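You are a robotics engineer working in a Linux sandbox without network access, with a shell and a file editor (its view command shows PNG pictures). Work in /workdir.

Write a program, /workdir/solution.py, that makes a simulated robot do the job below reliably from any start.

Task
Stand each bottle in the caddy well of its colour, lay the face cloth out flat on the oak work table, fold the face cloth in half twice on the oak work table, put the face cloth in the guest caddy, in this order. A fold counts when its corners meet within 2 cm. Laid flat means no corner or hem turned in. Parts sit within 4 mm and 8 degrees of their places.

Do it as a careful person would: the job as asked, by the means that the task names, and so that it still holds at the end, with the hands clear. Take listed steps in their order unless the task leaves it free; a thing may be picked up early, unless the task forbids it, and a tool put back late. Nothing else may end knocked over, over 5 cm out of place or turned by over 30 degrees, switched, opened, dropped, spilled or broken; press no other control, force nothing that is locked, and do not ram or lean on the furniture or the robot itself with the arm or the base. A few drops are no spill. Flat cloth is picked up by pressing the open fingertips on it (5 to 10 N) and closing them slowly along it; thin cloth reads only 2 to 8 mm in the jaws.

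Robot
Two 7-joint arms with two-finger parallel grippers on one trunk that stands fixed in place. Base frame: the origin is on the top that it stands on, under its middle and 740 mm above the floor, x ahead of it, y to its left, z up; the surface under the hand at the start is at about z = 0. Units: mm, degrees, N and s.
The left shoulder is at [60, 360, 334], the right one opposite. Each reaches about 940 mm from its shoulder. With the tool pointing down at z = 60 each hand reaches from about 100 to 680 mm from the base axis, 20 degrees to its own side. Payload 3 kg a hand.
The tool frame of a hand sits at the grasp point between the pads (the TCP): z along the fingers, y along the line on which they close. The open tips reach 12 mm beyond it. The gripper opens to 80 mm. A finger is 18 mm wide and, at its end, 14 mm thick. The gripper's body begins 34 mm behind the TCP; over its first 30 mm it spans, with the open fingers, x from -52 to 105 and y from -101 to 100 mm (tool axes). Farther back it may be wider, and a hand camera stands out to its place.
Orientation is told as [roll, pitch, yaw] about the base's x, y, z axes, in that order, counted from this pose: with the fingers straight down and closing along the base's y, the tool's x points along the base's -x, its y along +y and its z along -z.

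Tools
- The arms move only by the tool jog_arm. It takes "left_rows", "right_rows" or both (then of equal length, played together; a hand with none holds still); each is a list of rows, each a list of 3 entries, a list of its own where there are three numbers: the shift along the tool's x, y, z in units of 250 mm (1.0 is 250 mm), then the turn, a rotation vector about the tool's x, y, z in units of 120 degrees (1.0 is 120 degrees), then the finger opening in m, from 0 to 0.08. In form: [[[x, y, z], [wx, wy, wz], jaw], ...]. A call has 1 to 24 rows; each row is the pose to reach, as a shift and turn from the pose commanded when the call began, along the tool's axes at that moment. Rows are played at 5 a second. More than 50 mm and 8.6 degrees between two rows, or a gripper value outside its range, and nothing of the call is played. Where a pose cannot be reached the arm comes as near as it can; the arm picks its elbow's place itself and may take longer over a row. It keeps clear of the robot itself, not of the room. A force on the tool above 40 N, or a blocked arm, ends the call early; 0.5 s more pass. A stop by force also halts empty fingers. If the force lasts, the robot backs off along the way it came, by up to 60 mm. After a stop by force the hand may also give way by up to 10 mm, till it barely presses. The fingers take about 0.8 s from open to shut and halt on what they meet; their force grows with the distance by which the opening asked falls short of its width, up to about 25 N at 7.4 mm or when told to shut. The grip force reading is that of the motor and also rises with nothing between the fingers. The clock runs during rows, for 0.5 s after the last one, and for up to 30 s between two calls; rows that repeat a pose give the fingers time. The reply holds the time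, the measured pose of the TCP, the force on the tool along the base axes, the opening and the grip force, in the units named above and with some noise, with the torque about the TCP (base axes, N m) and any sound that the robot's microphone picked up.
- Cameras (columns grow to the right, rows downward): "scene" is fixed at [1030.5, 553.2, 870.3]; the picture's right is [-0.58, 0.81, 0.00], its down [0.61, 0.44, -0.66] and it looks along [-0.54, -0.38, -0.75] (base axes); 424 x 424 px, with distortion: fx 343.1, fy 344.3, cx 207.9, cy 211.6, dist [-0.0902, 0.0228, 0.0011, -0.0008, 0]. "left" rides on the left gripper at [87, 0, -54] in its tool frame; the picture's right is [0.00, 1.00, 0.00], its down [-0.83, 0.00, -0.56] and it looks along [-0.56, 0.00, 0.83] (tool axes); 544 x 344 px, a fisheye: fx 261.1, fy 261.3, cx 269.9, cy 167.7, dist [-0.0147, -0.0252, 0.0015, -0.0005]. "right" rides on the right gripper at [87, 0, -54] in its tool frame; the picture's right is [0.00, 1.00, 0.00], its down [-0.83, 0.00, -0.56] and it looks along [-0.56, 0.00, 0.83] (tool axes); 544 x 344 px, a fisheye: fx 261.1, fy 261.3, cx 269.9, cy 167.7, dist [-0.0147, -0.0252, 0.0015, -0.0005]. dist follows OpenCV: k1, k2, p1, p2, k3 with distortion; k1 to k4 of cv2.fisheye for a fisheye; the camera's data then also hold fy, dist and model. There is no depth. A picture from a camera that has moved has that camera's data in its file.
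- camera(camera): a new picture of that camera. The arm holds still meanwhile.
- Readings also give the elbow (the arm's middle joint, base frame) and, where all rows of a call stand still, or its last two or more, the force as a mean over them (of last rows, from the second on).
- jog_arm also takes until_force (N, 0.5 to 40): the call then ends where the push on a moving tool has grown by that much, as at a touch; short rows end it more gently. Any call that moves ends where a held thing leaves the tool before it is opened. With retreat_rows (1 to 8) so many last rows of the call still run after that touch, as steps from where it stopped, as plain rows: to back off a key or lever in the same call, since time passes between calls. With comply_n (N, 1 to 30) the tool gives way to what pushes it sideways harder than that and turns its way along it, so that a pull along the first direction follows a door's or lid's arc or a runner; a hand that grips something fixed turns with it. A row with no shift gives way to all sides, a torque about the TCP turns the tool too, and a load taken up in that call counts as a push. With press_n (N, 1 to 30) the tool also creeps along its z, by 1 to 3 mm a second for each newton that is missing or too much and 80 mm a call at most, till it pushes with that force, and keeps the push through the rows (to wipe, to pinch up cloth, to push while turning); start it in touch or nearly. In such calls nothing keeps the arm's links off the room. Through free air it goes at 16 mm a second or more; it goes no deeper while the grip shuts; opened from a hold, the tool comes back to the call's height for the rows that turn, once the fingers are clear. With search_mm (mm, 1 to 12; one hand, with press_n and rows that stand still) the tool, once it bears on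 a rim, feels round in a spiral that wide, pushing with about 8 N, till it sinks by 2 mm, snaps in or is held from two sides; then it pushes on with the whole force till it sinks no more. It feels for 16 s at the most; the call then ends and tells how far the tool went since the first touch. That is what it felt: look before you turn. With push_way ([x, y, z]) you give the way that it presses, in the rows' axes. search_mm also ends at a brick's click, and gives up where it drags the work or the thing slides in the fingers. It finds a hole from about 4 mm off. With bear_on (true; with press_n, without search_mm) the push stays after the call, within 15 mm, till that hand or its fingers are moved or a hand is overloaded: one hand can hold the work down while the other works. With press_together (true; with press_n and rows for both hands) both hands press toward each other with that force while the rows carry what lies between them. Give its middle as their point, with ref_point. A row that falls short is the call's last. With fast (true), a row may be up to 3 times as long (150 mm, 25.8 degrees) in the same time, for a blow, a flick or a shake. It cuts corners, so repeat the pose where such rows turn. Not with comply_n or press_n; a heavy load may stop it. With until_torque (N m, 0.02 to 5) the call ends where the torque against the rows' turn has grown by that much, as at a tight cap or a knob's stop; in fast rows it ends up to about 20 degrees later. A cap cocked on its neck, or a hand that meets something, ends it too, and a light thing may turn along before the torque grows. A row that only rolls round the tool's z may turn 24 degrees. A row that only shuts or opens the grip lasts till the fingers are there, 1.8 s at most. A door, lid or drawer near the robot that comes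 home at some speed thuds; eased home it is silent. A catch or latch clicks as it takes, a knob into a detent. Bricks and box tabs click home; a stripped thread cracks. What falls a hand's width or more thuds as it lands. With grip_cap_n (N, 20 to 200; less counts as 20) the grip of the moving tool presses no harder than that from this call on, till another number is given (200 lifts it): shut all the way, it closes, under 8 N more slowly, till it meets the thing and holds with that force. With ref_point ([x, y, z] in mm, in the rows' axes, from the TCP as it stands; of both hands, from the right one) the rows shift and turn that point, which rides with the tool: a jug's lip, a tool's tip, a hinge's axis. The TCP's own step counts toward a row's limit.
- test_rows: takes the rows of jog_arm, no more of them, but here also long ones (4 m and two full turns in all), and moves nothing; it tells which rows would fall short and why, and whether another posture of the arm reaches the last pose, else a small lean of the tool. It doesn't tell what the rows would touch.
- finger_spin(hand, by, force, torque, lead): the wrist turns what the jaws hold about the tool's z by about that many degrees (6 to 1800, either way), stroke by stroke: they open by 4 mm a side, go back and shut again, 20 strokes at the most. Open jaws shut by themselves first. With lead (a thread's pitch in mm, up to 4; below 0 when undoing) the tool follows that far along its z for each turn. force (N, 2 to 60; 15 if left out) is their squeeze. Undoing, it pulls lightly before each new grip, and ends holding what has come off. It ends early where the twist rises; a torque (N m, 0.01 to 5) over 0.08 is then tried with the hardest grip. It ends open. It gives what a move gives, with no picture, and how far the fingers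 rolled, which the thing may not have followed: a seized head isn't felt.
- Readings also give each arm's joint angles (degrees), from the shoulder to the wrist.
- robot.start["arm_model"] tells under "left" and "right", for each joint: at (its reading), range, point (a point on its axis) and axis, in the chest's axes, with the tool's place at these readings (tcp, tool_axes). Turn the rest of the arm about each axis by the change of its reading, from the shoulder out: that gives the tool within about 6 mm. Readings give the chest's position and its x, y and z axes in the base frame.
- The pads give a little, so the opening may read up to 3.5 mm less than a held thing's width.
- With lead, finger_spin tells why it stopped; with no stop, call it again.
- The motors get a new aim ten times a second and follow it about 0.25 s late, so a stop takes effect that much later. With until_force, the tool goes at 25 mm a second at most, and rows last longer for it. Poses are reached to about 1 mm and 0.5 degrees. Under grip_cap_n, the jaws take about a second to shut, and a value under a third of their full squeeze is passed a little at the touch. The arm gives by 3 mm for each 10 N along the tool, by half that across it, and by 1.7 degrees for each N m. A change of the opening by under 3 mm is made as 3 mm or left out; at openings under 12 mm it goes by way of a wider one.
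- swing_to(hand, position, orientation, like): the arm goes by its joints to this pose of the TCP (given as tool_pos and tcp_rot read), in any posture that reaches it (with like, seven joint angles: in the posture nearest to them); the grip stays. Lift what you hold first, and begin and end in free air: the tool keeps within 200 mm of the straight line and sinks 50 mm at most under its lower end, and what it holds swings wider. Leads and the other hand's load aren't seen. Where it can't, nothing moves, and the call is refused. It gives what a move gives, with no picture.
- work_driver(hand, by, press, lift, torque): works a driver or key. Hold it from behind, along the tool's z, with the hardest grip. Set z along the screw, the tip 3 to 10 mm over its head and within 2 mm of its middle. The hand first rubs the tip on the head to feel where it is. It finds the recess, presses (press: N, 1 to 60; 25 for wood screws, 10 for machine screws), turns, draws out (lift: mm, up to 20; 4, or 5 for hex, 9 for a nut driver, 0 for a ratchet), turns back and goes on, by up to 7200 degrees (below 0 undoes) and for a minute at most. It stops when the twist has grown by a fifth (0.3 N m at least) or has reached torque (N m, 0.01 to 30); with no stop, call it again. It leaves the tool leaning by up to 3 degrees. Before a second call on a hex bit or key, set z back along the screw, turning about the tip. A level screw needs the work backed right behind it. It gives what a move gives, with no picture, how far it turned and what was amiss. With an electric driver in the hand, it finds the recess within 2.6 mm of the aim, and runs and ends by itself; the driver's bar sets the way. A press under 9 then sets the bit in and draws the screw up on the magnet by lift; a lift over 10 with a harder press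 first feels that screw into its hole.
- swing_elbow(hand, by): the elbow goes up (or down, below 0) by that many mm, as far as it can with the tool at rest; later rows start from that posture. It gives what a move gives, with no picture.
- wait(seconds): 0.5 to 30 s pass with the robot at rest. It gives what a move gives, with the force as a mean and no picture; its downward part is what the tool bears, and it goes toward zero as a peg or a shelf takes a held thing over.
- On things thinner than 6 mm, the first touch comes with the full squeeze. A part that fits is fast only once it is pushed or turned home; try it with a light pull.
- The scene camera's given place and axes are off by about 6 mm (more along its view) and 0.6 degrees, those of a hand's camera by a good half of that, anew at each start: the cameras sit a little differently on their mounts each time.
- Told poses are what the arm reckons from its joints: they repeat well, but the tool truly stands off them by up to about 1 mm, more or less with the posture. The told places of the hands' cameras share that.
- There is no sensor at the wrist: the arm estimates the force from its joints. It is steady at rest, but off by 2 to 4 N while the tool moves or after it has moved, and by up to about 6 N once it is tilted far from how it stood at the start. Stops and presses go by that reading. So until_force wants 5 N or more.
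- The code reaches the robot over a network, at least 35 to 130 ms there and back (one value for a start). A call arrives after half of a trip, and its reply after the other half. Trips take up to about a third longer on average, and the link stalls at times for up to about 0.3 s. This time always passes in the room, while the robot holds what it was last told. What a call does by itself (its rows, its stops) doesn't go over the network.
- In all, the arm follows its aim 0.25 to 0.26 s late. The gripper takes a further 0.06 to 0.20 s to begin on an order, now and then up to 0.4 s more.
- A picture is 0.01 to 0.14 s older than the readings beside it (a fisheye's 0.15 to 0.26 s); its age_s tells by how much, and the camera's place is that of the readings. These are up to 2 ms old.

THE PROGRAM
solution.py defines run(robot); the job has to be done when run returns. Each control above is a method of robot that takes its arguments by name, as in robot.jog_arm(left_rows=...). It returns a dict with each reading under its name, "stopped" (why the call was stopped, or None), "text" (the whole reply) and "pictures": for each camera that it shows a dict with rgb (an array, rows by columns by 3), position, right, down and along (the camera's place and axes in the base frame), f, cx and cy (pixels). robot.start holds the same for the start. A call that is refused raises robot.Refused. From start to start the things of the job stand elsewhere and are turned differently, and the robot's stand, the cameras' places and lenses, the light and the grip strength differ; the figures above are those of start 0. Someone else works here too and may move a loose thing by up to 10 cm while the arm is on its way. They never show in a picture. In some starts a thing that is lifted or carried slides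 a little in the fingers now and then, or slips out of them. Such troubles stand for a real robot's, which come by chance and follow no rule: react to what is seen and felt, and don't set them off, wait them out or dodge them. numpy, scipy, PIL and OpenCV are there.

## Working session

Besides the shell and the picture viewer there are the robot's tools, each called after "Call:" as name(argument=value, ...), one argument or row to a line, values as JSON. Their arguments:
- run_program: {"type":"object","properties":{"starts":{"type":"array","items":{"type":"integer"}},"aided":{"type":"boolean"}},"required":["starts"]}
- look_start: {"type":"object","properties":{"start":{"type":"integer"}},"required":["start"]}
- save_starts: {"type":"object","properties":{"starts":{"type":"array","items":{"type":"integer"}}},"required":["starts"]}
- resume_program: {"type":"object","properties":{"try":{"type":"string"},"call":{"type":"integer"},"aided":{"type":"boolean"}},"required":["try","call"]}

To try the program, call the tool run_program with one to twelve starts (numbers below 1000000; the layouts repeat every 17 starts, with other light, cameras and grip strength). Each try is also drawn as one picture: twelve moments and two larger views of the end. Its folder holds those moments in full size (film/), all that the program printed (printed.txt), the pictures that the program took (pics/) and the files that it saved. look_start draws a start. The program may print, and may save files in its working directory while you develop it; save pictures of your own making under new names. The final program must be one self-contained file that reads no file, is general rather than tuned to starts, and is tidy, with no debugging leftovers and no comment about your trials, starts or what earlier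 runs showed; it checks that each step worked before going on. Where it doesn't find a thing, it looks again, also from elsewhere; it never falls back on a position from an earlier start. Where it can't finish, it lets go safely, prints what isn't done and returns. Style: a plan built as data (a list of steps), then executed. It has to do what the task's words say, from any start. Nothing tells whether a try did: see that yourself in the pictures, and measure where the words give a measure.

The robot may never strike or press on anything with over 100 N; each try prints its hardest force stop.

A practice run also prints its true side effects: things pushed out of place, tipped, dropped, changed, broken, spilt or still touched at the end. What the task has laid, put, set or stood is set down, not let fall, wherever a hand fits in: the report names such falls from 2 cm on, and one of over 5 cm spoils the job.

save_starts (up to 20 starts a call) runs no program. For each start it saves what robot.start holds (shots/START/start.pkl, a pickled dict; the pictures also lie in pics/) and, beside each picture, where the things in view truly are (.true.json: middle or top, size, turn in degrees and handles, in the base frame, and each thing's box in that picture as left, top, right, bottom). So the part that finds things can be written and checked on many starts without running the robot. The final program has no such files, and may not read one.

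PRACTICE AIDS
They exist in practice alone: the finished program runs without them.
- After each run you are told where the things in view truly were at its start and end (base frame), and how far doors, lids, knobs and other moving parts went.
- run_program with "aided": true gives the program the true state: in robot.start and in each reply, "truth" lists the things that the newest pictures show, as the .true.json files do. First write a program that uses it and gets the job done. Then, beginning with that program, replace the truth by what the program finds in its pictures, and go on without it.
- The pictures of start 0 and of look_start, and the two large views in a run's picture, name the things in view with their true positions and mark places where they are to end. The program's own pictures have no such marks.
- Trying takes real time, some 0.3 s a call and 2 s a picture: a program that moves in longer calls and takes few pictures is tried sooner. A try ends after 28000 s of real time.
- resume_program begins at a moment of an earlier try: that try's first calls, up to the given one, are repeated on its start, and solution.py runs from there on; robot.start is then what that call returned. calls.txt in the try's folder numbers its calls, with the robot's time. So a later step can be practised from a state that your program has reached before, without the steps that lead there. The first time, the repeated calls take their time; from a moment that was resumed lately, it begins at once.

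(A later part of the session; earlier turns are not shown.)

Call:
run_program(
  starts=[0,7,8,13,23,28],
  aided=true,
)

```text
start 0: the program ran to its end; ended at 216 s after 126 calls; force stops 0; side effects: none; picture: runs/009_start0/film.png
truly, at the start (base frame, mm): after sun bottle middle [363.0, 375.0, 44.0], turned -102.0 degrees; bath foam bottle middle [443.0, 255.0, 44.0], turned -93.0 degrees; hand wash bottle middle [504.0, 411.0, 39.0], turned 60.0 degrees; bath salts bottle middle [363.0, 255.0, 37.0], turned -75.0 degrees; shampoo bottle middle [403.0, 315.0, 44.0], turned -66.0 degrees; face cloth middle [416.0, -17.0, 12.0], its own corners [[471.0, 97.0, 3.0], [387.0, 151.0, 3.0], [327.0, -131.0, 10.0], [445.0, -185.0, 3.0]], 43% lying open; oak work table top [353.0, 0.0, 0.0], turned -90.0 degrees; guest caddy top [340.0, -325.0, 5.0], turned -90.0 degrees; toiletries tray middle [403.0, 315.0, 6.0], turned -90.0 degrees; yellow t-shirt middle [641.0, -371.0, 32.0], its own corners (two of the hem, then the upper outer ends) [[562.0, -376.0, 1.0], [634.0, -367.0, 1.0], [690.0, -469.0, 1.0], [586.0, -294.0, 1.0]], the middle of its top edge [725.0, -393.0, 5.0], 20% lying open
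truly, at the end (base frame, mm): after sun bottle middle [496.0, -237.0, 44.0], turned -122.0 degrees; bath foam bottle middle [496.0, -283.0, 44.0], turned -92.0 degrees; hand wash bottle middle [496.0, -325.0, 44.0], turned 40.0 degrees; bath salts bottle middle [497.0, -369.0, 37.0], turned -76.0 degrees; shampoo bottle middle [496.0, -415.0, 44.0], turned -66.0 degrees; face cloth middle [416.0, -17.0, 12.0], its own corners [[471.0, 97.0, 3.0], [387.0, 151.0, 3.0], [327.0, -131.0, 10.0], [445.0, -185.0, 3.0]], 43% lying open; oak work table top [353.0, 0.0, 0.0], turned -90.0 degrees; guest caddy top [341.0, -325.0, 5.0], turned -90.0 degrees; guest caddy middle [379.0, -325.0, 14.0], turned -90.0 degrees; yellow t-shirt middle [641.0, -371.0, 32.0], its own corners (two of the hem, then the upper outer ends) [[562.0, -376.0, 1.0], [634.0, -367.0, 1.0], [690.0, -469.0, 1.0], [586.0, -294.0, 1.0]], the middle of its top edge [725.0, -393.0, 5.0], 20% lying open; toiletries tray middle [403.0, 315.0, 6.0], turned -90.0 degrees
8 None TRUE [495.0, -238.0] 41.0 tilt 0
[164s w294 c94 p22] down 4.27 [0.4, -0.6, 2.8] 
[166s w300 c97 p23] end orange TRUE [496.0, -237.0] 5.0 tilt 0
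[172s w310 c100 p24] hover green 0.91 0.88 [506.63 410.3   -0.14] TRUE [504.0, 411.0] 0.0 tilt 0
[194s w346 c111 p25] hover green 0.72 0.94 [556.52  93.29  -1.08] TRUE [557.0, 91.0] 0.0 tilt 0
[200s w358 c116 p26] inhand0 [ 0.2  -0.3  57.38] (Bottle(colour='green', foot=array([556.06,  93.45,  -0.63]), axis=array([-0., -0.,  1.])), np.float64(0.9655172413793104)) 
[204s w370 c118 p27] over green [  0.66  -1.05 -56.07] [-0.01  0.    1.  ] 0.93 None TRUE [496.0, -327.0] 41.0 tilt 1
[211s w385 c122 p27] down 3.92 [1.3, 1.0, 1.7] 
[213s w391 c125 p28] end green TRUE [496.0, -325.0] 5.0 tilt 0
STATE ([0.9283205421460612, -2.305988722988948, 5.426205284620534, 0.3989078404643089, -0.43604450087149543, 0.041064997036490275], [495.6521512491814, -324.398600718183], np.float64(-0.0388449516637989), ['purple', 'pink', 'green', 'blue', 'orange'])
............................................................................................................................................................................................................................................................................................................................................................................................................................................................................................................................................................................................................................................................................................................................................................................................................................................................................................................................................................................................................................................................................................................................................................................................................................................................................................................................................................................................................................................................................................................................................................

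start 7: the program crashed; ended at 106 s after 76 calls; force stops 0; side effects: none; picture: runs/009_start7/film.png
truly, at the start (base frame, mm): after sun bottle middle [313.0, 275.0, 44.0], turned -102.0 degrees; bath foam bottle middle [393.0, 155.0, 44.0], turned -93.0 degrees; hand wash bottle middle [385.0, 368.0, 39.0], turned 127.0 degrees; bath salts bottle middle [313.0, 155.0, 37.0], turned -75.0 degrees; shampoo bottle middle [353.0, 215.0, 44.0], turned -66.0 degrees; face cloth middle [338.0, -141.0, 12.0], its own corners [[389.0, -24.0, 3.0], [303.0, 26.0, 3.0], [252.0, -257.0, 10.0], [365.0, -306.0, 6.0]], 42% lying open; oak work table top [303.0, -100.0, 0.0], turned -90.0 degrees; guest caddy top [290.0, -425.0, 5.0], turned -90.0 degrees; toiletries tray middle [353.0, 215.0, 6.0], turned -90.0 degrees
truly, at the end (base frame, mm): after sun bottle middle [313.0, 275.0, 44.0], turned -102.0 degrees; bath foam bottle middle [393.0, 155.0, 44.0], turned -93.0 degrees; hand wash bottle middle [385.0, 368.0, 39.0], turned 127.0 degrees; bath salts bottle middle [313.0, 142.0, 37.0], turned -68.0 degrees; shampoo bottle middle [353.0, 215.0, 44.0], turned -66.0 degrees; face cloth middle [338.0, -141.0, 12.0], its own corners [[389.0, -24.0, 3.0], [303.0, 26.0, 3.0], [252.0, -257.0, 10.0], [365.0, -306.0, 6.0]], 42% lying open; oak work table top [303.0, -100.0, 0.0], turned -90.0 degrees; guest caddy top [290.0, -425.0, 5.0], turned -90.0 degrees; toiletries tray middle [353.0, 215.0, 6.0], turned -90.0 degrees
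', 'green', 'blue', 'orange']) 
[21s w33 c12 p6] survey green 0.67 [382. 376.   3.] TRUE [385.0, 368.0] 0.0 tilt 0
[21s w33 c12 p6] survey orange 0.66 [306. 284.   3.] TRUE [313.0, 275.0] 5.0 tilt 0
[21s w33 c12 p6] survey purple 0.34 [342. 236.   3.] TRUE [353.0, 215.0] 5.0 tilt 0
[21s w33 c12 p6] survey pink 0.47 [310. 156.   3.] TRUE [313.0, 155.0] 5.0 tilt 0
[21s w33 c12 p6] survey blue 0.37 [394. 164.   3.] TRUE [393.0, 155.0] 5.0 tilt 0
[28s w40 c15 p7] survey green 0.75 [390. 364.   3.] TRUE [385.0, 368.0] 0.0 tilt 0
[28s w40 c15 p7] survey orange 0.68 [314. 276.   3.] TRUE [313.0, 275.0] 5.0 tilt 0
[28s w40 c15 p7] survey purple 0.77 [354. 216.   3.] TRUE [353.0, 215.0] 5.0 tilt 0
[28s w40 c15 p7] survey pink 0.81 [314. 156.   3.] TRUE [313.0, 155.0] 5.0 tilt 0
[28s w40 c15 p7] survey blue 0.7 [394. 156.   3.] TRUE [393.0, 155.0] 5.0 tilt 0
[35s w49 c18 p8] hover pink 0.71 0.53 [313.15 186.45  -3.1 ] TRUE [313.0, 155.0] 5.0 tilt 0
[37s w52 c20 p9] hover pink 0.77 0.6 [329.85 180.75  -8.25] TRUE [313.0, 155.0] 5.0 tilt 0
[39s w55 c22 p10] hover pink 0.67 0.43 [327.83 156.52  12.65] TRUE [313.0, 155.0] 5.0 tilt 0
[41s w59 c24 p11] hover pink 0.7 0.72 [327.84 177.38  -1.77] TRUE [313.0, 155.0] 5.0 tilt 0
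[43s w62 c26 p12] hover pink 0.65 0.35 [341.21 161.24   3.18] TRUE [313.0, 155.0] 5.0 tilt 0
[44s w65 c28 p13] hover pink 0.51 0.47 [340.5  170.99  -8.26] TRUE [313.0, 155.0] 5.0 tilt 0
[57s w80 c36 p14] hover pink 0.81 0.99 [312.32 154.74   5.2 ] TRUE [313.0, 155.0] 5.0 tilt 0
[59s w84 c38 p15] hover pink 0.71 0.51 [313.61 177.76  12.34] TRUE [313.0, 155.0] 5.0 tilt 0
[60s w87 c40 p16] hover pink 0.72 0.5 [312.98 174.4    5.42] TRUE [313.0, 155.0] 5.0 tilt 0
[72s w103 c50 p17] hover pink 0.72 0.5 [311.93 169.59   3.8 ] TRUE [313.0, 150.0] 5.0 tilt 0
[85s w121 c60 p18] hover pink 0.74 0.5 [312.04 165.22   4.44] TRUE [313.0, 146.0] 5.0 tilt 0
[97s w139 c70 p19] hover pink 0.74 0.47 [313.64 166.49  11.71] TRUE [313.0, 142.0] 5.0 tilt 0
Traceback (most recent call last):
  File "solution.py", line 748, in run
    job.stand_bottle(c)
    ~~~~~~~~~~~~~~~~^^^
  File "solution.py", line 704, in stand_bottle
    raise Failure(f"the {colour} bottle could not be stood in its well")
<run_path>.Failure: the pink bottle could not be stood in its well

start 8: the program ran to its end; ended at 163 s after 103 calls; force stops 0; side effects: none; picture: runs/009_start8/film.png
truly, at the start (base frame, mm): after sun bottle middle [381.0, 283.0, 44.0], turned -106.0 degrees; bath foam bottle middle [452.0, 158.0, 44.0], turned -97.0 degrees; hand wash bottle middle [438.0, 283.0, 44.0], turned 102.0 degrees; bath salts bottle middle [373.0, 164.0, 37.0], turned -79.0 degrees; shampoo bottle middle [417.0, 221.0, 44.0], turned -70.0 degrees; face cloth middle [378.0, -87.0, 12.0], its own corners [[429.0, 29.0, 3.0], [344.0, 80.0, 4.0], [292.0, -203.0, 10.0], [412.0, -254.0, 3.0]], 43% lying open; oak work table top [353.0, -100.0, 0.0], turned -90.0 degrees; guest caddy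 top [340.0, -425.0, 5.0], turned -90.0 degrees; toiletries tray middle [417.0, 221.0, 6.0], turned -94.0 degrees
truly, at the end (base frame, mm): after sun bottle middle [496.0, -336.0, 44.0], turned -146.0 degrees; bath foam bottle middle [496.0, -382.0, 44.0], turned -98.0 degrees; hand wash bottle middle [496.0, -424.0, 44.0], turned 102.0 degrees; bath salts bottle middle [495.0, -468.0, 37.0], turned -79.0 degrees; shampoo bottle middle [497.0, -513.0, 44.0], turned -70.0 degrees; face cloth middle [378.0, -87.0, 12.0], its own corners [[429.0, 29.0, 3.0], [344.0, 80.0, 4.0], [292.0, -203.0, 10.0], [412.0, -254.0, 3.0]], 43% lying open; oak work table top [353.0, -100.0, 0.0], turned -90.0 degrees; guest caddy top [340.0, -425.0, 5.0], turned -90.0 degrees; guest caddy middle [378.0, -425.0, 14.0], turned -90.0 degrees; yellow t-shirt middle [641.0, -471.0, 32.0], its own corners (two of the hem, then the upper outer ends) [[562.0, -476.0, 1.0], [634.0, -467.0, 1.0], [690.0, -569.0, 1.0], [586.0, -394.0, 1.0]], the middle of its top edge [725.0, -493.0, 5.0], 20% lying open
0.9666666666666667)) 
[123s w212 c78 p22] over orange [  0.13  -1.4  -52.05] [-0.  0.  1.] 0.47 None TRUE [497.0, -338.0] 39.0 tilt 0
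[130s w226 c82 p22] down 3.83 [-1.1, -0.6, 0.3] 
[133s w232 c85 p23] end orange TRUE [496.0, -336.0] 5.0 tilt 0
[138s w239 c87 p24] hover green 0.91 0.91 [438.71 285.77   4.01] TRUE [438.0, 283.0] 5.0 tilt 0
[145s w251 c93 p25] inhand0 [ 0.    0.   52.29] (Bottle(colour='green', foot=array([438.78, 286.42,   4.12]), axis=array([ 0.  , -0.01,  1.  ])), np.float64(0.9666666666666667)) 
[151s w266 c95 p26] over green [  0.22  -2.43 -47.61] [0. 0. 1.] 0.83 None TRUE [494.0, -427.0] 39.0 tilt 0
[158s w282 c99 p26] down 3.61 [0.5, -0.2, -0.8] 
[160s w287 c102 p27] end green TRUE [496.0, -424.0] 5.0 tilt 0
STATE ([-0.284071144954969, -0.05803585617690647, -6.5642576850204435, 0.5599835351583978, 0.23729462028097315, -0.1146192502319155], [496.61868136854247, -424.6240643922372], np.float64(-0.011172347990869275), ['purple', 'pink', 'green', 'blue', 'orange'])
............................................................................................................................................................................................................................................................................................................................................................................................................................................................................................................................................................................................................................................................................................................................................................................................................................................................................................................................................................................................................................................................................................................................................................................................................................................................................................................................................................................................................................................................................................................................................................

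start 13: the program ran to its end; ended at 158 s after 99 calls; force stops 0; side effects: none; picture: runs/009_start13/film.png
truly, at the start (base frame, mm): after sun bottle middle [302.0, 277.0, 44.0], turned -84.0 degrees; bath foam bottle middle [415.0, 187.0, 44.0], turned -75.0 degrees; hand wash bottle middle [357.0, 299.0, 44.0], turned 132.0 degrees; bath salts bottle middle [339.0, 162.0, 37.0], turned -57.0 degrees; shampoo bottle middle [359.0, 232.0, 44.0], turned -48.0 degrees; face cloth middle [356.0, -128.0, 12.0], its own corners [[411.0, -14.0, 3.0], [327.0, 40.0, 3.0], [266.0, -241.0, 10.0], [385.0, -296.0, 3.0]], 43% lying open; oak work table top [303.0, -100.0, 0.0], turned -90.0 degrees; guest caddy top [291.0, -425.0, 5.0], turned -90.0 degrees; toiletries tray middle [359.0, 232.0, 6.0], turned -72.0 degrees
truly, at the end (base frame, mm): after sun bottle middle [447.0, -337.0, 44.0], turned -64.0 degrees; bath foam bottle middle [447.0, -382.0, 44.0], turned -75.0 degrees; hand wash bottle middle [447.0, -424.0, 44.0], turned 132.0 degrees; bath salts bottle middle [447.0, -469.0, 37.0], turned -58.0 degrees; shampoo bottle middle [446.0, -514.0, 44.0], turned -68.0 degrees; face cloth middle [356.0, -128.0, 12.0], its own corners [[411.0, -14.0, 3.0], [327.0, 40.0, 3.0], [266.0, -241.0, 10.0], [385.0, -296.0, 3.0]], 43% lying open; oak work table top [303.0, -100.0, 0.0], turned -90.0 degrees; guest caddy top [291.0, -425.0, 5.0], turned -90.0 degrees; guest caddy middle [328.0, -425.0, 14.0], turned -90.0 degrees; yellow t-shirt middle [591.0, -471.0, 32.0], its own corners (two of the hem, then the upper outer ends) [[512.0, -475.0, 1.0], [584.0, -467.0, 1.0], [640.0, -569.0, 1.0], [536.0, -394.0, 1.0]], the middle of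 its top edge [675.0, -493.0, 5.0], 20% lying open
 ])), np.float64(1.0)) 
[116s w195 c72 p22] over orange [  0.17  -0.5  -51.33] [ 0.   -0.01  1.  ] 0.39 None TRUE [447.0, -338.0] 38.0 tilt 0
[123s w208 c76 p22] down 4.67 [-0.8, -1.8, 0.4] 
[126s w214 c79 p23] end orange TRUE [447.0, -337.0] 5.0 tilt 0
[131s w222 c81 p24] hover green 0.96 0.94 [357.4  299.71   3.67] TRUE [357.0, 299.0] 5.0 tilt 0
[140s w236 c88 p25] inhand0 [ 0.09  0.   52.43] (Bottle(colour='green', foot=array([357.71, 300.52,   3.8 ]), axis=array([ 0.  , -0.01,  1.  ])), np.float64(1.0)) 
[146s w254 c91 p26] over green [  0.41  -1.85 -49.58] [-0.    0.01  1.  ] 0.86 None TRUE [447.0, -425.0] 42.0 tilt 0
[153s w270 c95 p26] down 3.47 [-1.1, -0.7, 2.0] 
[156s w277 c98 p27] end green TRUE [447.0, -424.0] 5.0 tilt 0
STATE ([-2.620677664220279, 0.36483315299486196, 1.8811028867653592, -0.07865801533831403, -0.38334700390659676, -0.1673759328166824], [446.1025073628554, -425.01510738966135], np.float64(0.08533518432964331), ['purple', 'pink', 'green', 'blue', 'orange'])
......................................................................................................................................................................................................................................................................................................................................................................................................................................................................................................................................................................................................................................................................................................................................................................................................................................................................................................................................................................................................................................................................................................................................................................................................................................................................................................................................................................................................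......................................................................................................................................................

start 23: the program ran to its end; ended at 204 s after 114 calls; force stops 0; side effects: none; picture: runs/009_start23/film.png
truly, at the start (base frame, mm): after sun bottle middle [363.0, 325.0, 44.0], turned -102.0 degrees; bath foam bottle middle [443.0, 205.0, 44.0], turned -93.0 degrees; hand wash bottle middle [492.0, 422.0, 39.0], turned -167.0 degrees; bath salts bottle middle [363.0, 205.0, 37.0], turned -75.0 degrees; shampoo bottle middle [403.0, 265.0, 44.0], turned -66.0 degrees; face cloth middle [376.0, -90.0, 12.0], its own corners [[428.0, 26.0, 3.0], [343.0, 78.0, 3.0], [289.0, -205.0, 10.0], [402.0, -256.0, 6.0]], 42% lying open; oak work table top [353.0, -50.0, 0.0], turned -90.0 degrees; guest caddy top [340.0, -375.0, 5.0], turned -90.0 degrees; toiletries tray middle [403.0, 265.0, 6.0], turned -90.0 degrees; guest caddy middle [378.0, -375.0, 14.0], turned -90.0 degrees
truly, at the end (base frame, mm): after sun bottle middle [496.0, -288.0, 44.0], turned -102.0 degrees; bath foam bottle middle [516.0, -77.0, 14.0], turned -126.0 degrees; hand wash bottle middle [495.0, -377.0, 44.0], turned 169.0 degrees; bath salts bottle middle [494.0, -420.0, 37.0], turned -76.0 degrees; shampoo bottle middle [493.0, -466.0, 44.0], turned -67.0 degrees; face cloth middle [376.0, -90.0, 12.0], its own corners [[428.0, 26.0, 3.0], [343.0, 78.0, 3.0], [289.0, -205.0, 10.0], [406.0, -256.0, 4.0]], 42% lying open; oak work table top [353.0, -50.0, 0.0], turned -90.0 degrees; guest caddy top [338.0, -374.0, 5.0], turned -91.0 degrees; guest caddy middle [376.0, -375.0, 14.0], turned -91.0 degrees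; yellow t-shirt middle [641.0, -421.0, 32.0], its own corners (two of the hem, then the upper outer ends) [[562.0, -425.0, 1.0], [634.0, -417.0, 1.0], [690.0, -519.0, 1.0], [586.0, -344.0, 1.0]], the middle of its top edge [725.0, -443.0, 5.0], 20% lying open
w350 c105 p26] over green [ -0.36   0.   -57.58] [0. 0. 1.] 1.0 None TRUE [496.0, -376.0] 43.0 tilt 0
[195s w360 c109 p26] down 25.77 [-0.2, -2.6, -0.4] 
[199s w368 c110 p26] ! jog_arm ['the right tool went since the first touch: [-0.3, -0.4, -21.4]', 'stopped in row 15 (right hand): it sank and bears again, or is held from two sides; the commanded pose is now the measured one'] 
[199s w368 c110 p26] search [-0.83 -0.6 ] 3.37 stopped in row 15 (right hand): it sank and bears again, or is held from two sides; the commanded pose is now the measured one stopped in row 15 (right hand): it sank and bears again, or is held from two sides; the commanded pose is now the measured one 
[201s w375 c113 p27] end green TRUE [495.0, -377.0] 5.0 tilt 0
STATE ([0.5276790598600873, -1.390041036171687, -7.96016126173024, -0.2680448897610239, -0.14886529555852349, 0.2112179170483537], [496.1623678142846, -375.8965686597501], np.float64(0.1757635473691034), ['purple', 'pink', 'green', 'blue', 'orange'])
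............................................................................................................................................................................................................................................................................................................................................................................................................................................................................................................................................................................................................................................................................................................................................................................................................................................................................................................................................................................................................................................................................................................................................................................................................................................................................................................................................................................................................................................................................................................................................................

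start 28: the program crashed; ended at 90 s after 57 calls; force stops 0; side effects: none; picture: runs/009_start28/film.png
truly, at the start (base frame, mm): after sun bottle middle [313.0, 375.0, 44.0], turned -102.0 degrees; bath foam bottle middle [393.0, 255.0, 44.0], turned -93.0 degrees; hand wash bottle middle [382.0, 469.0, 39.0], turned 18.0 degrees; bath salts bottle middle [313.0, 255.0, 37.0], turned -75.0 degrees; shampoo bottle middle [353.0, 315.0, 44.0], turned -66.0 degrees; face cloth middle [311.0, -40.0, 12.0], its own corners [[367.0, 74.0, 3.0], [284.0, 128.0, 3.0], [222.0, -153.0, 10.0], [330.0, -206.0, 8.0]], 42% lying open; oak work table top [303.0, 0.0, 0.0], turned -90.0 degrees; guest caddy top [291.0, -325.0, 5.0], turned -90.0 degrees; toiletries tray middle [353.0, 315.0, 6.0], turned -90.0 degrees
truly, at the end (base frame, mm): after sun bottle middle [313.0, 375.0, 44.0], turned -102.0 degrees; bath foam bottle middle [446.0, -281.0, 44.0], turned -93.0 degrees; hand wash bottle middle [382.0, 469.0, 39.0], turned 18.0 degrees; bath salts bottle middle [447.0, -368.0, 37.0], turned -75.0 degrees; shampoo bottle middle [447.0, -413.0, 44.0], turned -65.0 degrees; face cloth middle [311.0, -40.0, 12.0], its own corners [[367.0, 74.0, 3.0], [284.0, 128.0, 3.0], [222.0, -153.0, 10.0], [330.0, -206.0, 8.0]], 42% lying open; oak work table top [303.0, 0.0, 0.0], turned -90.0 degrees; guest caddy top [291.0, -325.0, 5.0], turned -90.0 degrees; yellow t-shirt middle [591.0, -371.0, 32.0], its own corners (two of the hem, then the upper outer ends) [[512.0, -375.0, 1.0], [584.0, -367.0, 1.0], [640.0, -469.0, 1.0], [536.0, -294.0, 1.0]], the middle of its top edge [675.0, -393.0, 5.0], 20% lying open; guest caddy middle [328.0, -325.0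, 14.0], turned -90.0 degrees; toiletries tray middle [353.0, 315.0, 6.0], turned -90.0 degrees
 Caddy(middle=array([ 445.71, -324.66]), yaw=np.float64(0.22195023912544476), colours=['purple', 'pink', 'green', 'blue', 'orange']) 
[20s w31 c12 p6] survey blue 0.79 [394. 256.   3.] TRUE [393.0, 255.0] 5.0 tilt 0
[20s w31 c12 p6] survey orange 0.7 [306. 388.   3.] TRUE [313.0, 375.0] 5.0 tilt 0
[20s w31 c12 p6] survey green 0.64 [378. 480.   3.] TRUE [382.0, 469.0] 0.0 tilt 0
[20s w31 c12 p6] survey pink 0.9 [314. 256.   3.] TRUE [313.0, 255.0] 5.0 tilt 0
[20s w31 c12 p6] survey purple 0.83 [354. 320.   3.] TRUE [353.0, 315.0] 5.0 tilt 0
[23s w35 c14 p7] hover pink 0.77 0.99 [312.45 255.08   5.69] TRUE [313.0, 255.0] 5.0 tilt 0
[28s w42 c18 p8] inhand0 [-0.09  0.35 50.61] (Bottle(colour='pink', foot=array([312.91, 255.02,   6.49]), axis=array([ 0.  , -0.03,  1.  ])), np.float64(1.0)) 
[34s w51 c20 p9] over pink [ -1.16  -0.87 -48.4 ] [ 0.01 -0.04  1.  ] 1.0 None TRUE [445.0, -369.0] 38.0 tilt 0
[38s w57 c22 p9] down 5.69 [-0.3, -0.6, 1.1] 
[40s w63 c25 p10] end pink TRUE [447.0, -368.0] 5.0 tilt 0
[45s w68 c27 p11] hover blue 0.9 0.99 [392.4  255.91   4.72] TRUE [393.0, 255.0] 5.0 tilt 0
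[52s w78 c33 p12] inhand0 [ 0.09  0.   51.38] (Bottle(colour='blue', foot=array([392.19, 255.84,   5.81]), axis=array([ 0.  , -0.01,  1.  ])), np.float64(1.0)) 
[57s w88 c35 p13] over blue [ -0.62   0.06 -51.3 ] [ 0. -0.  1.] 1.0 [0.1  0.34] TRUE [446.0, -282.0] 42.0 tilt 0
[61s w96 c37 p13] down 4.72 [0.5, -1.4, 1.1] 
[64s w102 c40 p14] end blue TRUE [446.0, -281.0] 5.0 tilt 0
[68s w109 c42 p15] hover purple 0.78 0.97 [352.47 315.49   5.13] TRUE [353.0, 315.0] 5.0 tilt 0
[73s w118 c46 p16] inhand0 [ 0.09 -0.09 50.77] (Bottle(colour='purple', foot=array([351.96, 315.92,   5.24]), axis=array([-0., -0.,  1.])), np.float64(1.0)) 
[79s w135 c49 p17] over purple [ -0.43   0.26 -50.51] [-0. -0.  1.] 0.96 [-0.48  0.08] TRUE [446.0, -413.0] 40.0 tilt 0
[86s w149 c53 p17] down 4.83 [0.4, 0.6, 1.3] 
[88s w155 c56 p18] end purple TRUE [447.0, -413.0] 5.0 tilt 0
Traceback (most recent call last):
  File "solution.py", line 748, in run
    job.stand_bottle(c)
    ~~~~~~~~~~~~~~~~^^^
  File "solution.py", line 704, in stand_bottle
    raise Failure(f"the {colour} bottle could not be stood in its well")
<run_path>.Failure: the orange bottle could not be stood in its well
```

```bash
cd /workdir; ls; ls src dev; wc -l src/*.py dev/*.py; cat dev/mk.sh; cat src/10_head.py src/20_view.py
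```

```text
__pycache__
dev
pics
runs
shots
solution.py
src
start0
dev:
cam0.py
core0.py
devlog.py
e1.py
e2.py
e3.py
e4.py
hook.py
lib0.py
m1.py
mk.sh
off.py
sheet.py
t1.py
t2.py

src:
10_head.py
20_view.py
30_caddy.py
40_bottle.py
60_rig.py
70_job.py
   83 src/10_head.py
  121 src/20_view.py
  117 src/30_caddy.py
  113 src/40_bottle.py
   94 src/60_rig.py
  176 src/70_job.py
   27 dev/cam0.py
   64 dev/core0.py
   19 dev/devlog.py
   28 dev/e1.py
   31 dev/e2.py
   23 dev/e3.py
   16 dev/e4.py
   38 dev/hook.py
   69 dev/lib0.py
    9 dev/m1.py
   10 dev/off.py
   14 dev/sheet.py
   13 dev/t1.py
   18 dev/t2.py
 1083 total
#!/bin/bash
cd /workdir; cat src/*.py dev/hook.py dev/$1.py > solution.py; python3 -m py_compile solution.py
"""Stand five bottles in their caddy wells, then spread, fold and stow a face cloth.

Units are mm and degrees in the base frame. A pose is [x, y, z, roll, pitch, yaw].
"""
import math
from dataclasses import dataclass

import cv2
import numpy as np
from scipy.optimize import least_squares, linear_sum_assignment
from scipy.spatial.transform import Rotation

HANDS = ("left", "right")
SHOULDER = {"left": np.array([60.0, 360.0, 334.0]), "right": np.array([60.0, -360.0, 334.0])}
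STRETCH = (240.0, 700.0)                        # usable distance from shoulder to wrist
TOOL_DOWN = np.diag([-1.0, 1.0, -1.0])
UP = np.array([0.0, 0.0, 1.0])
TABLE_AREA = (130.0, 740.0, -640.0, 620.0)      # x and y limits of the searched table top

HUES = {"orange": 28.0, "green": 112.0, "blue": 215.0, "purple": 283.0, "pink": 352.0}
CLOTH_HUE = 172.0
OAK = np.array([1.0, 0.73, 0.46])               # red, green and blue of oak under even light

BOTTLE_RADIUS = 13.7
TALL_BOTTLE = (58.0, 78.0, 10.0)                # height of the body, whole height, radius of the cap
BOTTLE_SHAPES = {"pink": (44.0, 64.0, 10.0)}
WELL_PITCH, WELL_RADIUS, WELL_TOP, CADDY_FLOOR = 44.0, 14.7, 28.0, 5.0
LABEL_BEHIND, BAY_BEHIND = 32.0, 155.0          # from the row of wells to the labels and the cloth bay


class Failure(Exception):
    """A step that could not be done."""


# ---------------------------------------------------------------- geometry

def pose(xy, z, yaw=0.0, pitch=0.0, roll=0.0):
    return np.array([xy[0], xy[1], z, roll, pitch, yaw], float)


def axes(p):
    return Rotation.from_euler("xyz", p[3:], degrees=True).as_matrix() @ TOOL_DOWN


def heading(angle):
    return np.array([math.cos(math.radians(angle)), math.sin(math.radians(angle))])


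def bearing(v):
    return math.degrees(math.atan2(v[1], v[0]))


def wrap(angle, period=360.0):
    return (angle + period / 2) % period - period / 2


def length(v):
    return float(np.linalg.norm(v))


def unit(v):
    return np.asarray(v, float) / max(length(v), 1e-9)


def at_height(xy, z):
    xy = np.asarray(xy, float)
    return np.concatenate([xy, np.broadcast_to(z, xy.shape[:-1])[..., None]], -1)


def stretch(hand, p):
    """Distance from the shoulder to the wrist's centre at a tool pose."""
    along = axes(p)[:, 2]
    to_shoulder = SHOULDER[hand] - (p[:3] - 207 * along)
    axial = to_shoulder @ along
    return math.hypot(axial, length(to_shoulder - axial * along) - 88)


def reaches(hand, *poses):
    return all(STRETCH[0] <= stretch(hand, p) <= STRETCH[1] for p in poses)


def raised(p, by):
    return p + [0, 0, by, 0, 0, 0]


# ---------------------------------------------------------------- pictures

def sample(image, pixels):
    """Interpolated values of an image at an array of pixel positions."""
    flat = pixels.reshape(-1, 2).astype(np.float32)
    rows = np.pad(flat, ((0, -len(flat) % 1024), (0, 0))).reshape(-1, 1024, 2)
    values = cv2.remap(image, rows[..., 0], rows[..., 1], cv2.INTER_LINEAR)
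    return values.reshape(-1, *image.shape[2:])[:len(flat)].reshape(*pixels.shape[:-1], *image.shape[2:])


def ramp(values, low, high):
    return np.clip((values - low) / (high - low), 0.0, 1.0)


def oak_gains(rgb):
    """Channel gains that take a camera's colour cast out, from the oak in a picture."""
    hue, saturation, value = cv2.split(cv2.cvtColor(cv2.blur(rgb, (5, 5)).astype(np.float32), cv2.COLOR_RGB2HSV))
    oak = (hue > 18) & (hue < 45) & (saturation > 0.35) & (value > 70) & (value < 245)
    if oak.sum() < 500:
        return np.ones(3)
    colours = rgb[oak] + 1.0
    return (OAK / np.median(colours / colours[:, :1], axis=0)) ** 0.8


class View:
    """A hand camera's picture. `mount` corrects the camera's told place: a shift and a turn in its own axes."""

    def __init__(self, picture, mount, gains, opening):
        self.picture = picture
        self.focal = np.array([picture["f"], picture["fy"]], float)
        self.middle = np.array([picture["cx"], picture["cy"]], float)
        self.lens = np.array(picture["dist"], float)
        self.remount(mount)
        self.rgb = cv2.GaussianBlur(picture["rgb"].astype(np.float32), (0, 0), 0.7)
        self.log = np.log(self.rgb + 8)
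        balanced = self.rgb * np.asarray(gains, np.float32)
        self.hue, self.saturation, self.value = cv2.split(cv2.cvtColor(balanced, cv2.COLOR_RGB2HSV))
        self.glare = ramp(self.rgb.max(2), 225, 250)
        self.clear = self._clear_of_hand(opening)

    def remount(self, mount):
        told = Rotation.from_matrix([self.picture[k] for k in ("right", "down", "along")]).as_matrix()
        self.origin = np.array(self.picture["position"], float) + told.T @ mount[:3]
        self.frame = Rotation.from_rotvec(mount[3:], degrees=True).as_matrix() @ told

    def _clear_of_hand(self, opening):
        """1 inside the lens's circle where neither the fingers nor the gripper's body show."""
        v, u = np.indices(self.hue.shape)
        u, v = (u - self.middle[0]) / self.focal[0], (v - self.middle[1]) / self.focal[1]
        aside = np.abs(u) - opening / 215
        fingers = (v > 0.24) & (aside > -0.05) & (aside < 0.17 + 1.2 * (v - 0.24))
        return ((np.hypot(u, v) < 1.0) & (v < 0.53 - 0.17 * u * u) & ~fingers).astype(np.float32)

    def _bend(self, angle):
        a2 = np.minimum(angle, 1.35) ** 2
        return 1 + a2 * (self.lens[0] + a2 * (self.lens[1] + a2 * (self.lens[2] + a2 * self.lens[3])))

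    def project(self, points):
        local = (np.asarray(points, float) - self.origin) @ self.frame.T
        aside = np.hypot(local[..., 0], local[..., 1]) + 1e-9
        angle = np.arctan2(aside, local[..., 2])
        return local[..., :2] * (angle * self._bend(angle) / aside)[..., None] * self.focal + self.middle

    def rays(self, pixels):
        flat = (np.asarray(pixels, float) - self.middle) / self.focal
        bent = np.hypot(flat[..., 0], flat[..., 1]) + 1e-9
        angle = bent
        for _ in range(6):
            angle = bent / self._bend(angle)
        return np.concatenate([flat * (np.sin(angle) / bent)[..., None], np.cos(angle)[..., None]], -1) @ self.frame

    def on_level(self, pixels, z):
        rays = self.rays(pixels)
        return self.origin[:2] + rays[..., :2] * ((z - self.origin[2]) / np.minimum(rays[..., 2:], -1e-3))

    def at(self, image, points):
        return sample(image, self.project(points))

    def tinted(self, hue, spread, saturation):
        near = ramp(np.abs(wrap(self.hue - hue)), spread + 5, spread - 5)
        vivid = self.saturation / (saturation * (1 - 0.4 * self.glare))
        return near * ramp(vivid, 0.6, 1.2) * ramp(self.value, 15, 30) * self.clear

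    def evidence(self, colour):
        """How much each pixel looks like a bottle's colour, or the cloth's, from 0 to 1."""
        if colour == "cloth":
            return self.tinted(CLOTH_HUE, 27, 0.17)
        if colour == "orange":
            warmth = self.log[..., 0] - self.log[..., 2]
            brown = (np.abs(wrap(self.hue - 30)) < 18) & (self.saturation > 0.3) & (self.clear > 0)
            oak = np.percentile(warmth[brown], 60) if brown.any() else 0.8
            return ramp(warmth - oak, 0.2, 0.55) * self.tinted(24 + 8 * self.glare, 16 + 8 * self.glare, 0.4)
        spread, saturation = {"green": (32, 0.28), "blue": (18, 0.33), "purple": (32, 0.22), "pink": (17, 0.22)}[colour]
        return self.tinted(HUES[colour], spread, saturation)


class Grid:
    """A raster on the table: rows run along x, columns along y."""

    def __init__(self, area, cell):
        self.corner, self.cell = np.array([area[0], area[2]], float), cell
        xs, ys = np.arange(area[0], area[1], cell), np.arange(area[2], area[3], cell)
        self.xy = np.stack(np.meshgrid(xs, ys, indexing="ij"), -1)

    def place(self, pixels):
        return self.corner + np.asarray(pixels, float)[..., ::-1] * self.cell

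    def at(self, image, xy):
        return sample(image.astype(np.float32), ((np.asarray(xy, float) - self.corner) / self.cell)[..., ::-1])

    def peak(self, score):
        return self.xy[np.unravel_index(np.argmax(score), score.shape)], float(score.max())


def steepest(profiles):
    """Sub-sample index and size of the largest value in each row."""
    best = np.clip(profiles.argmax(1), 1, profiles.shape[1] - 2)
    before, peak, after = (profiles[np.arange(len(best)), best + k] for k in (-1, 0, 1))
    return best + np.clip(0.5 * (before - after) / np.minimum(before - 2 * peak + after, -1e-9), -1, 1), peak
```

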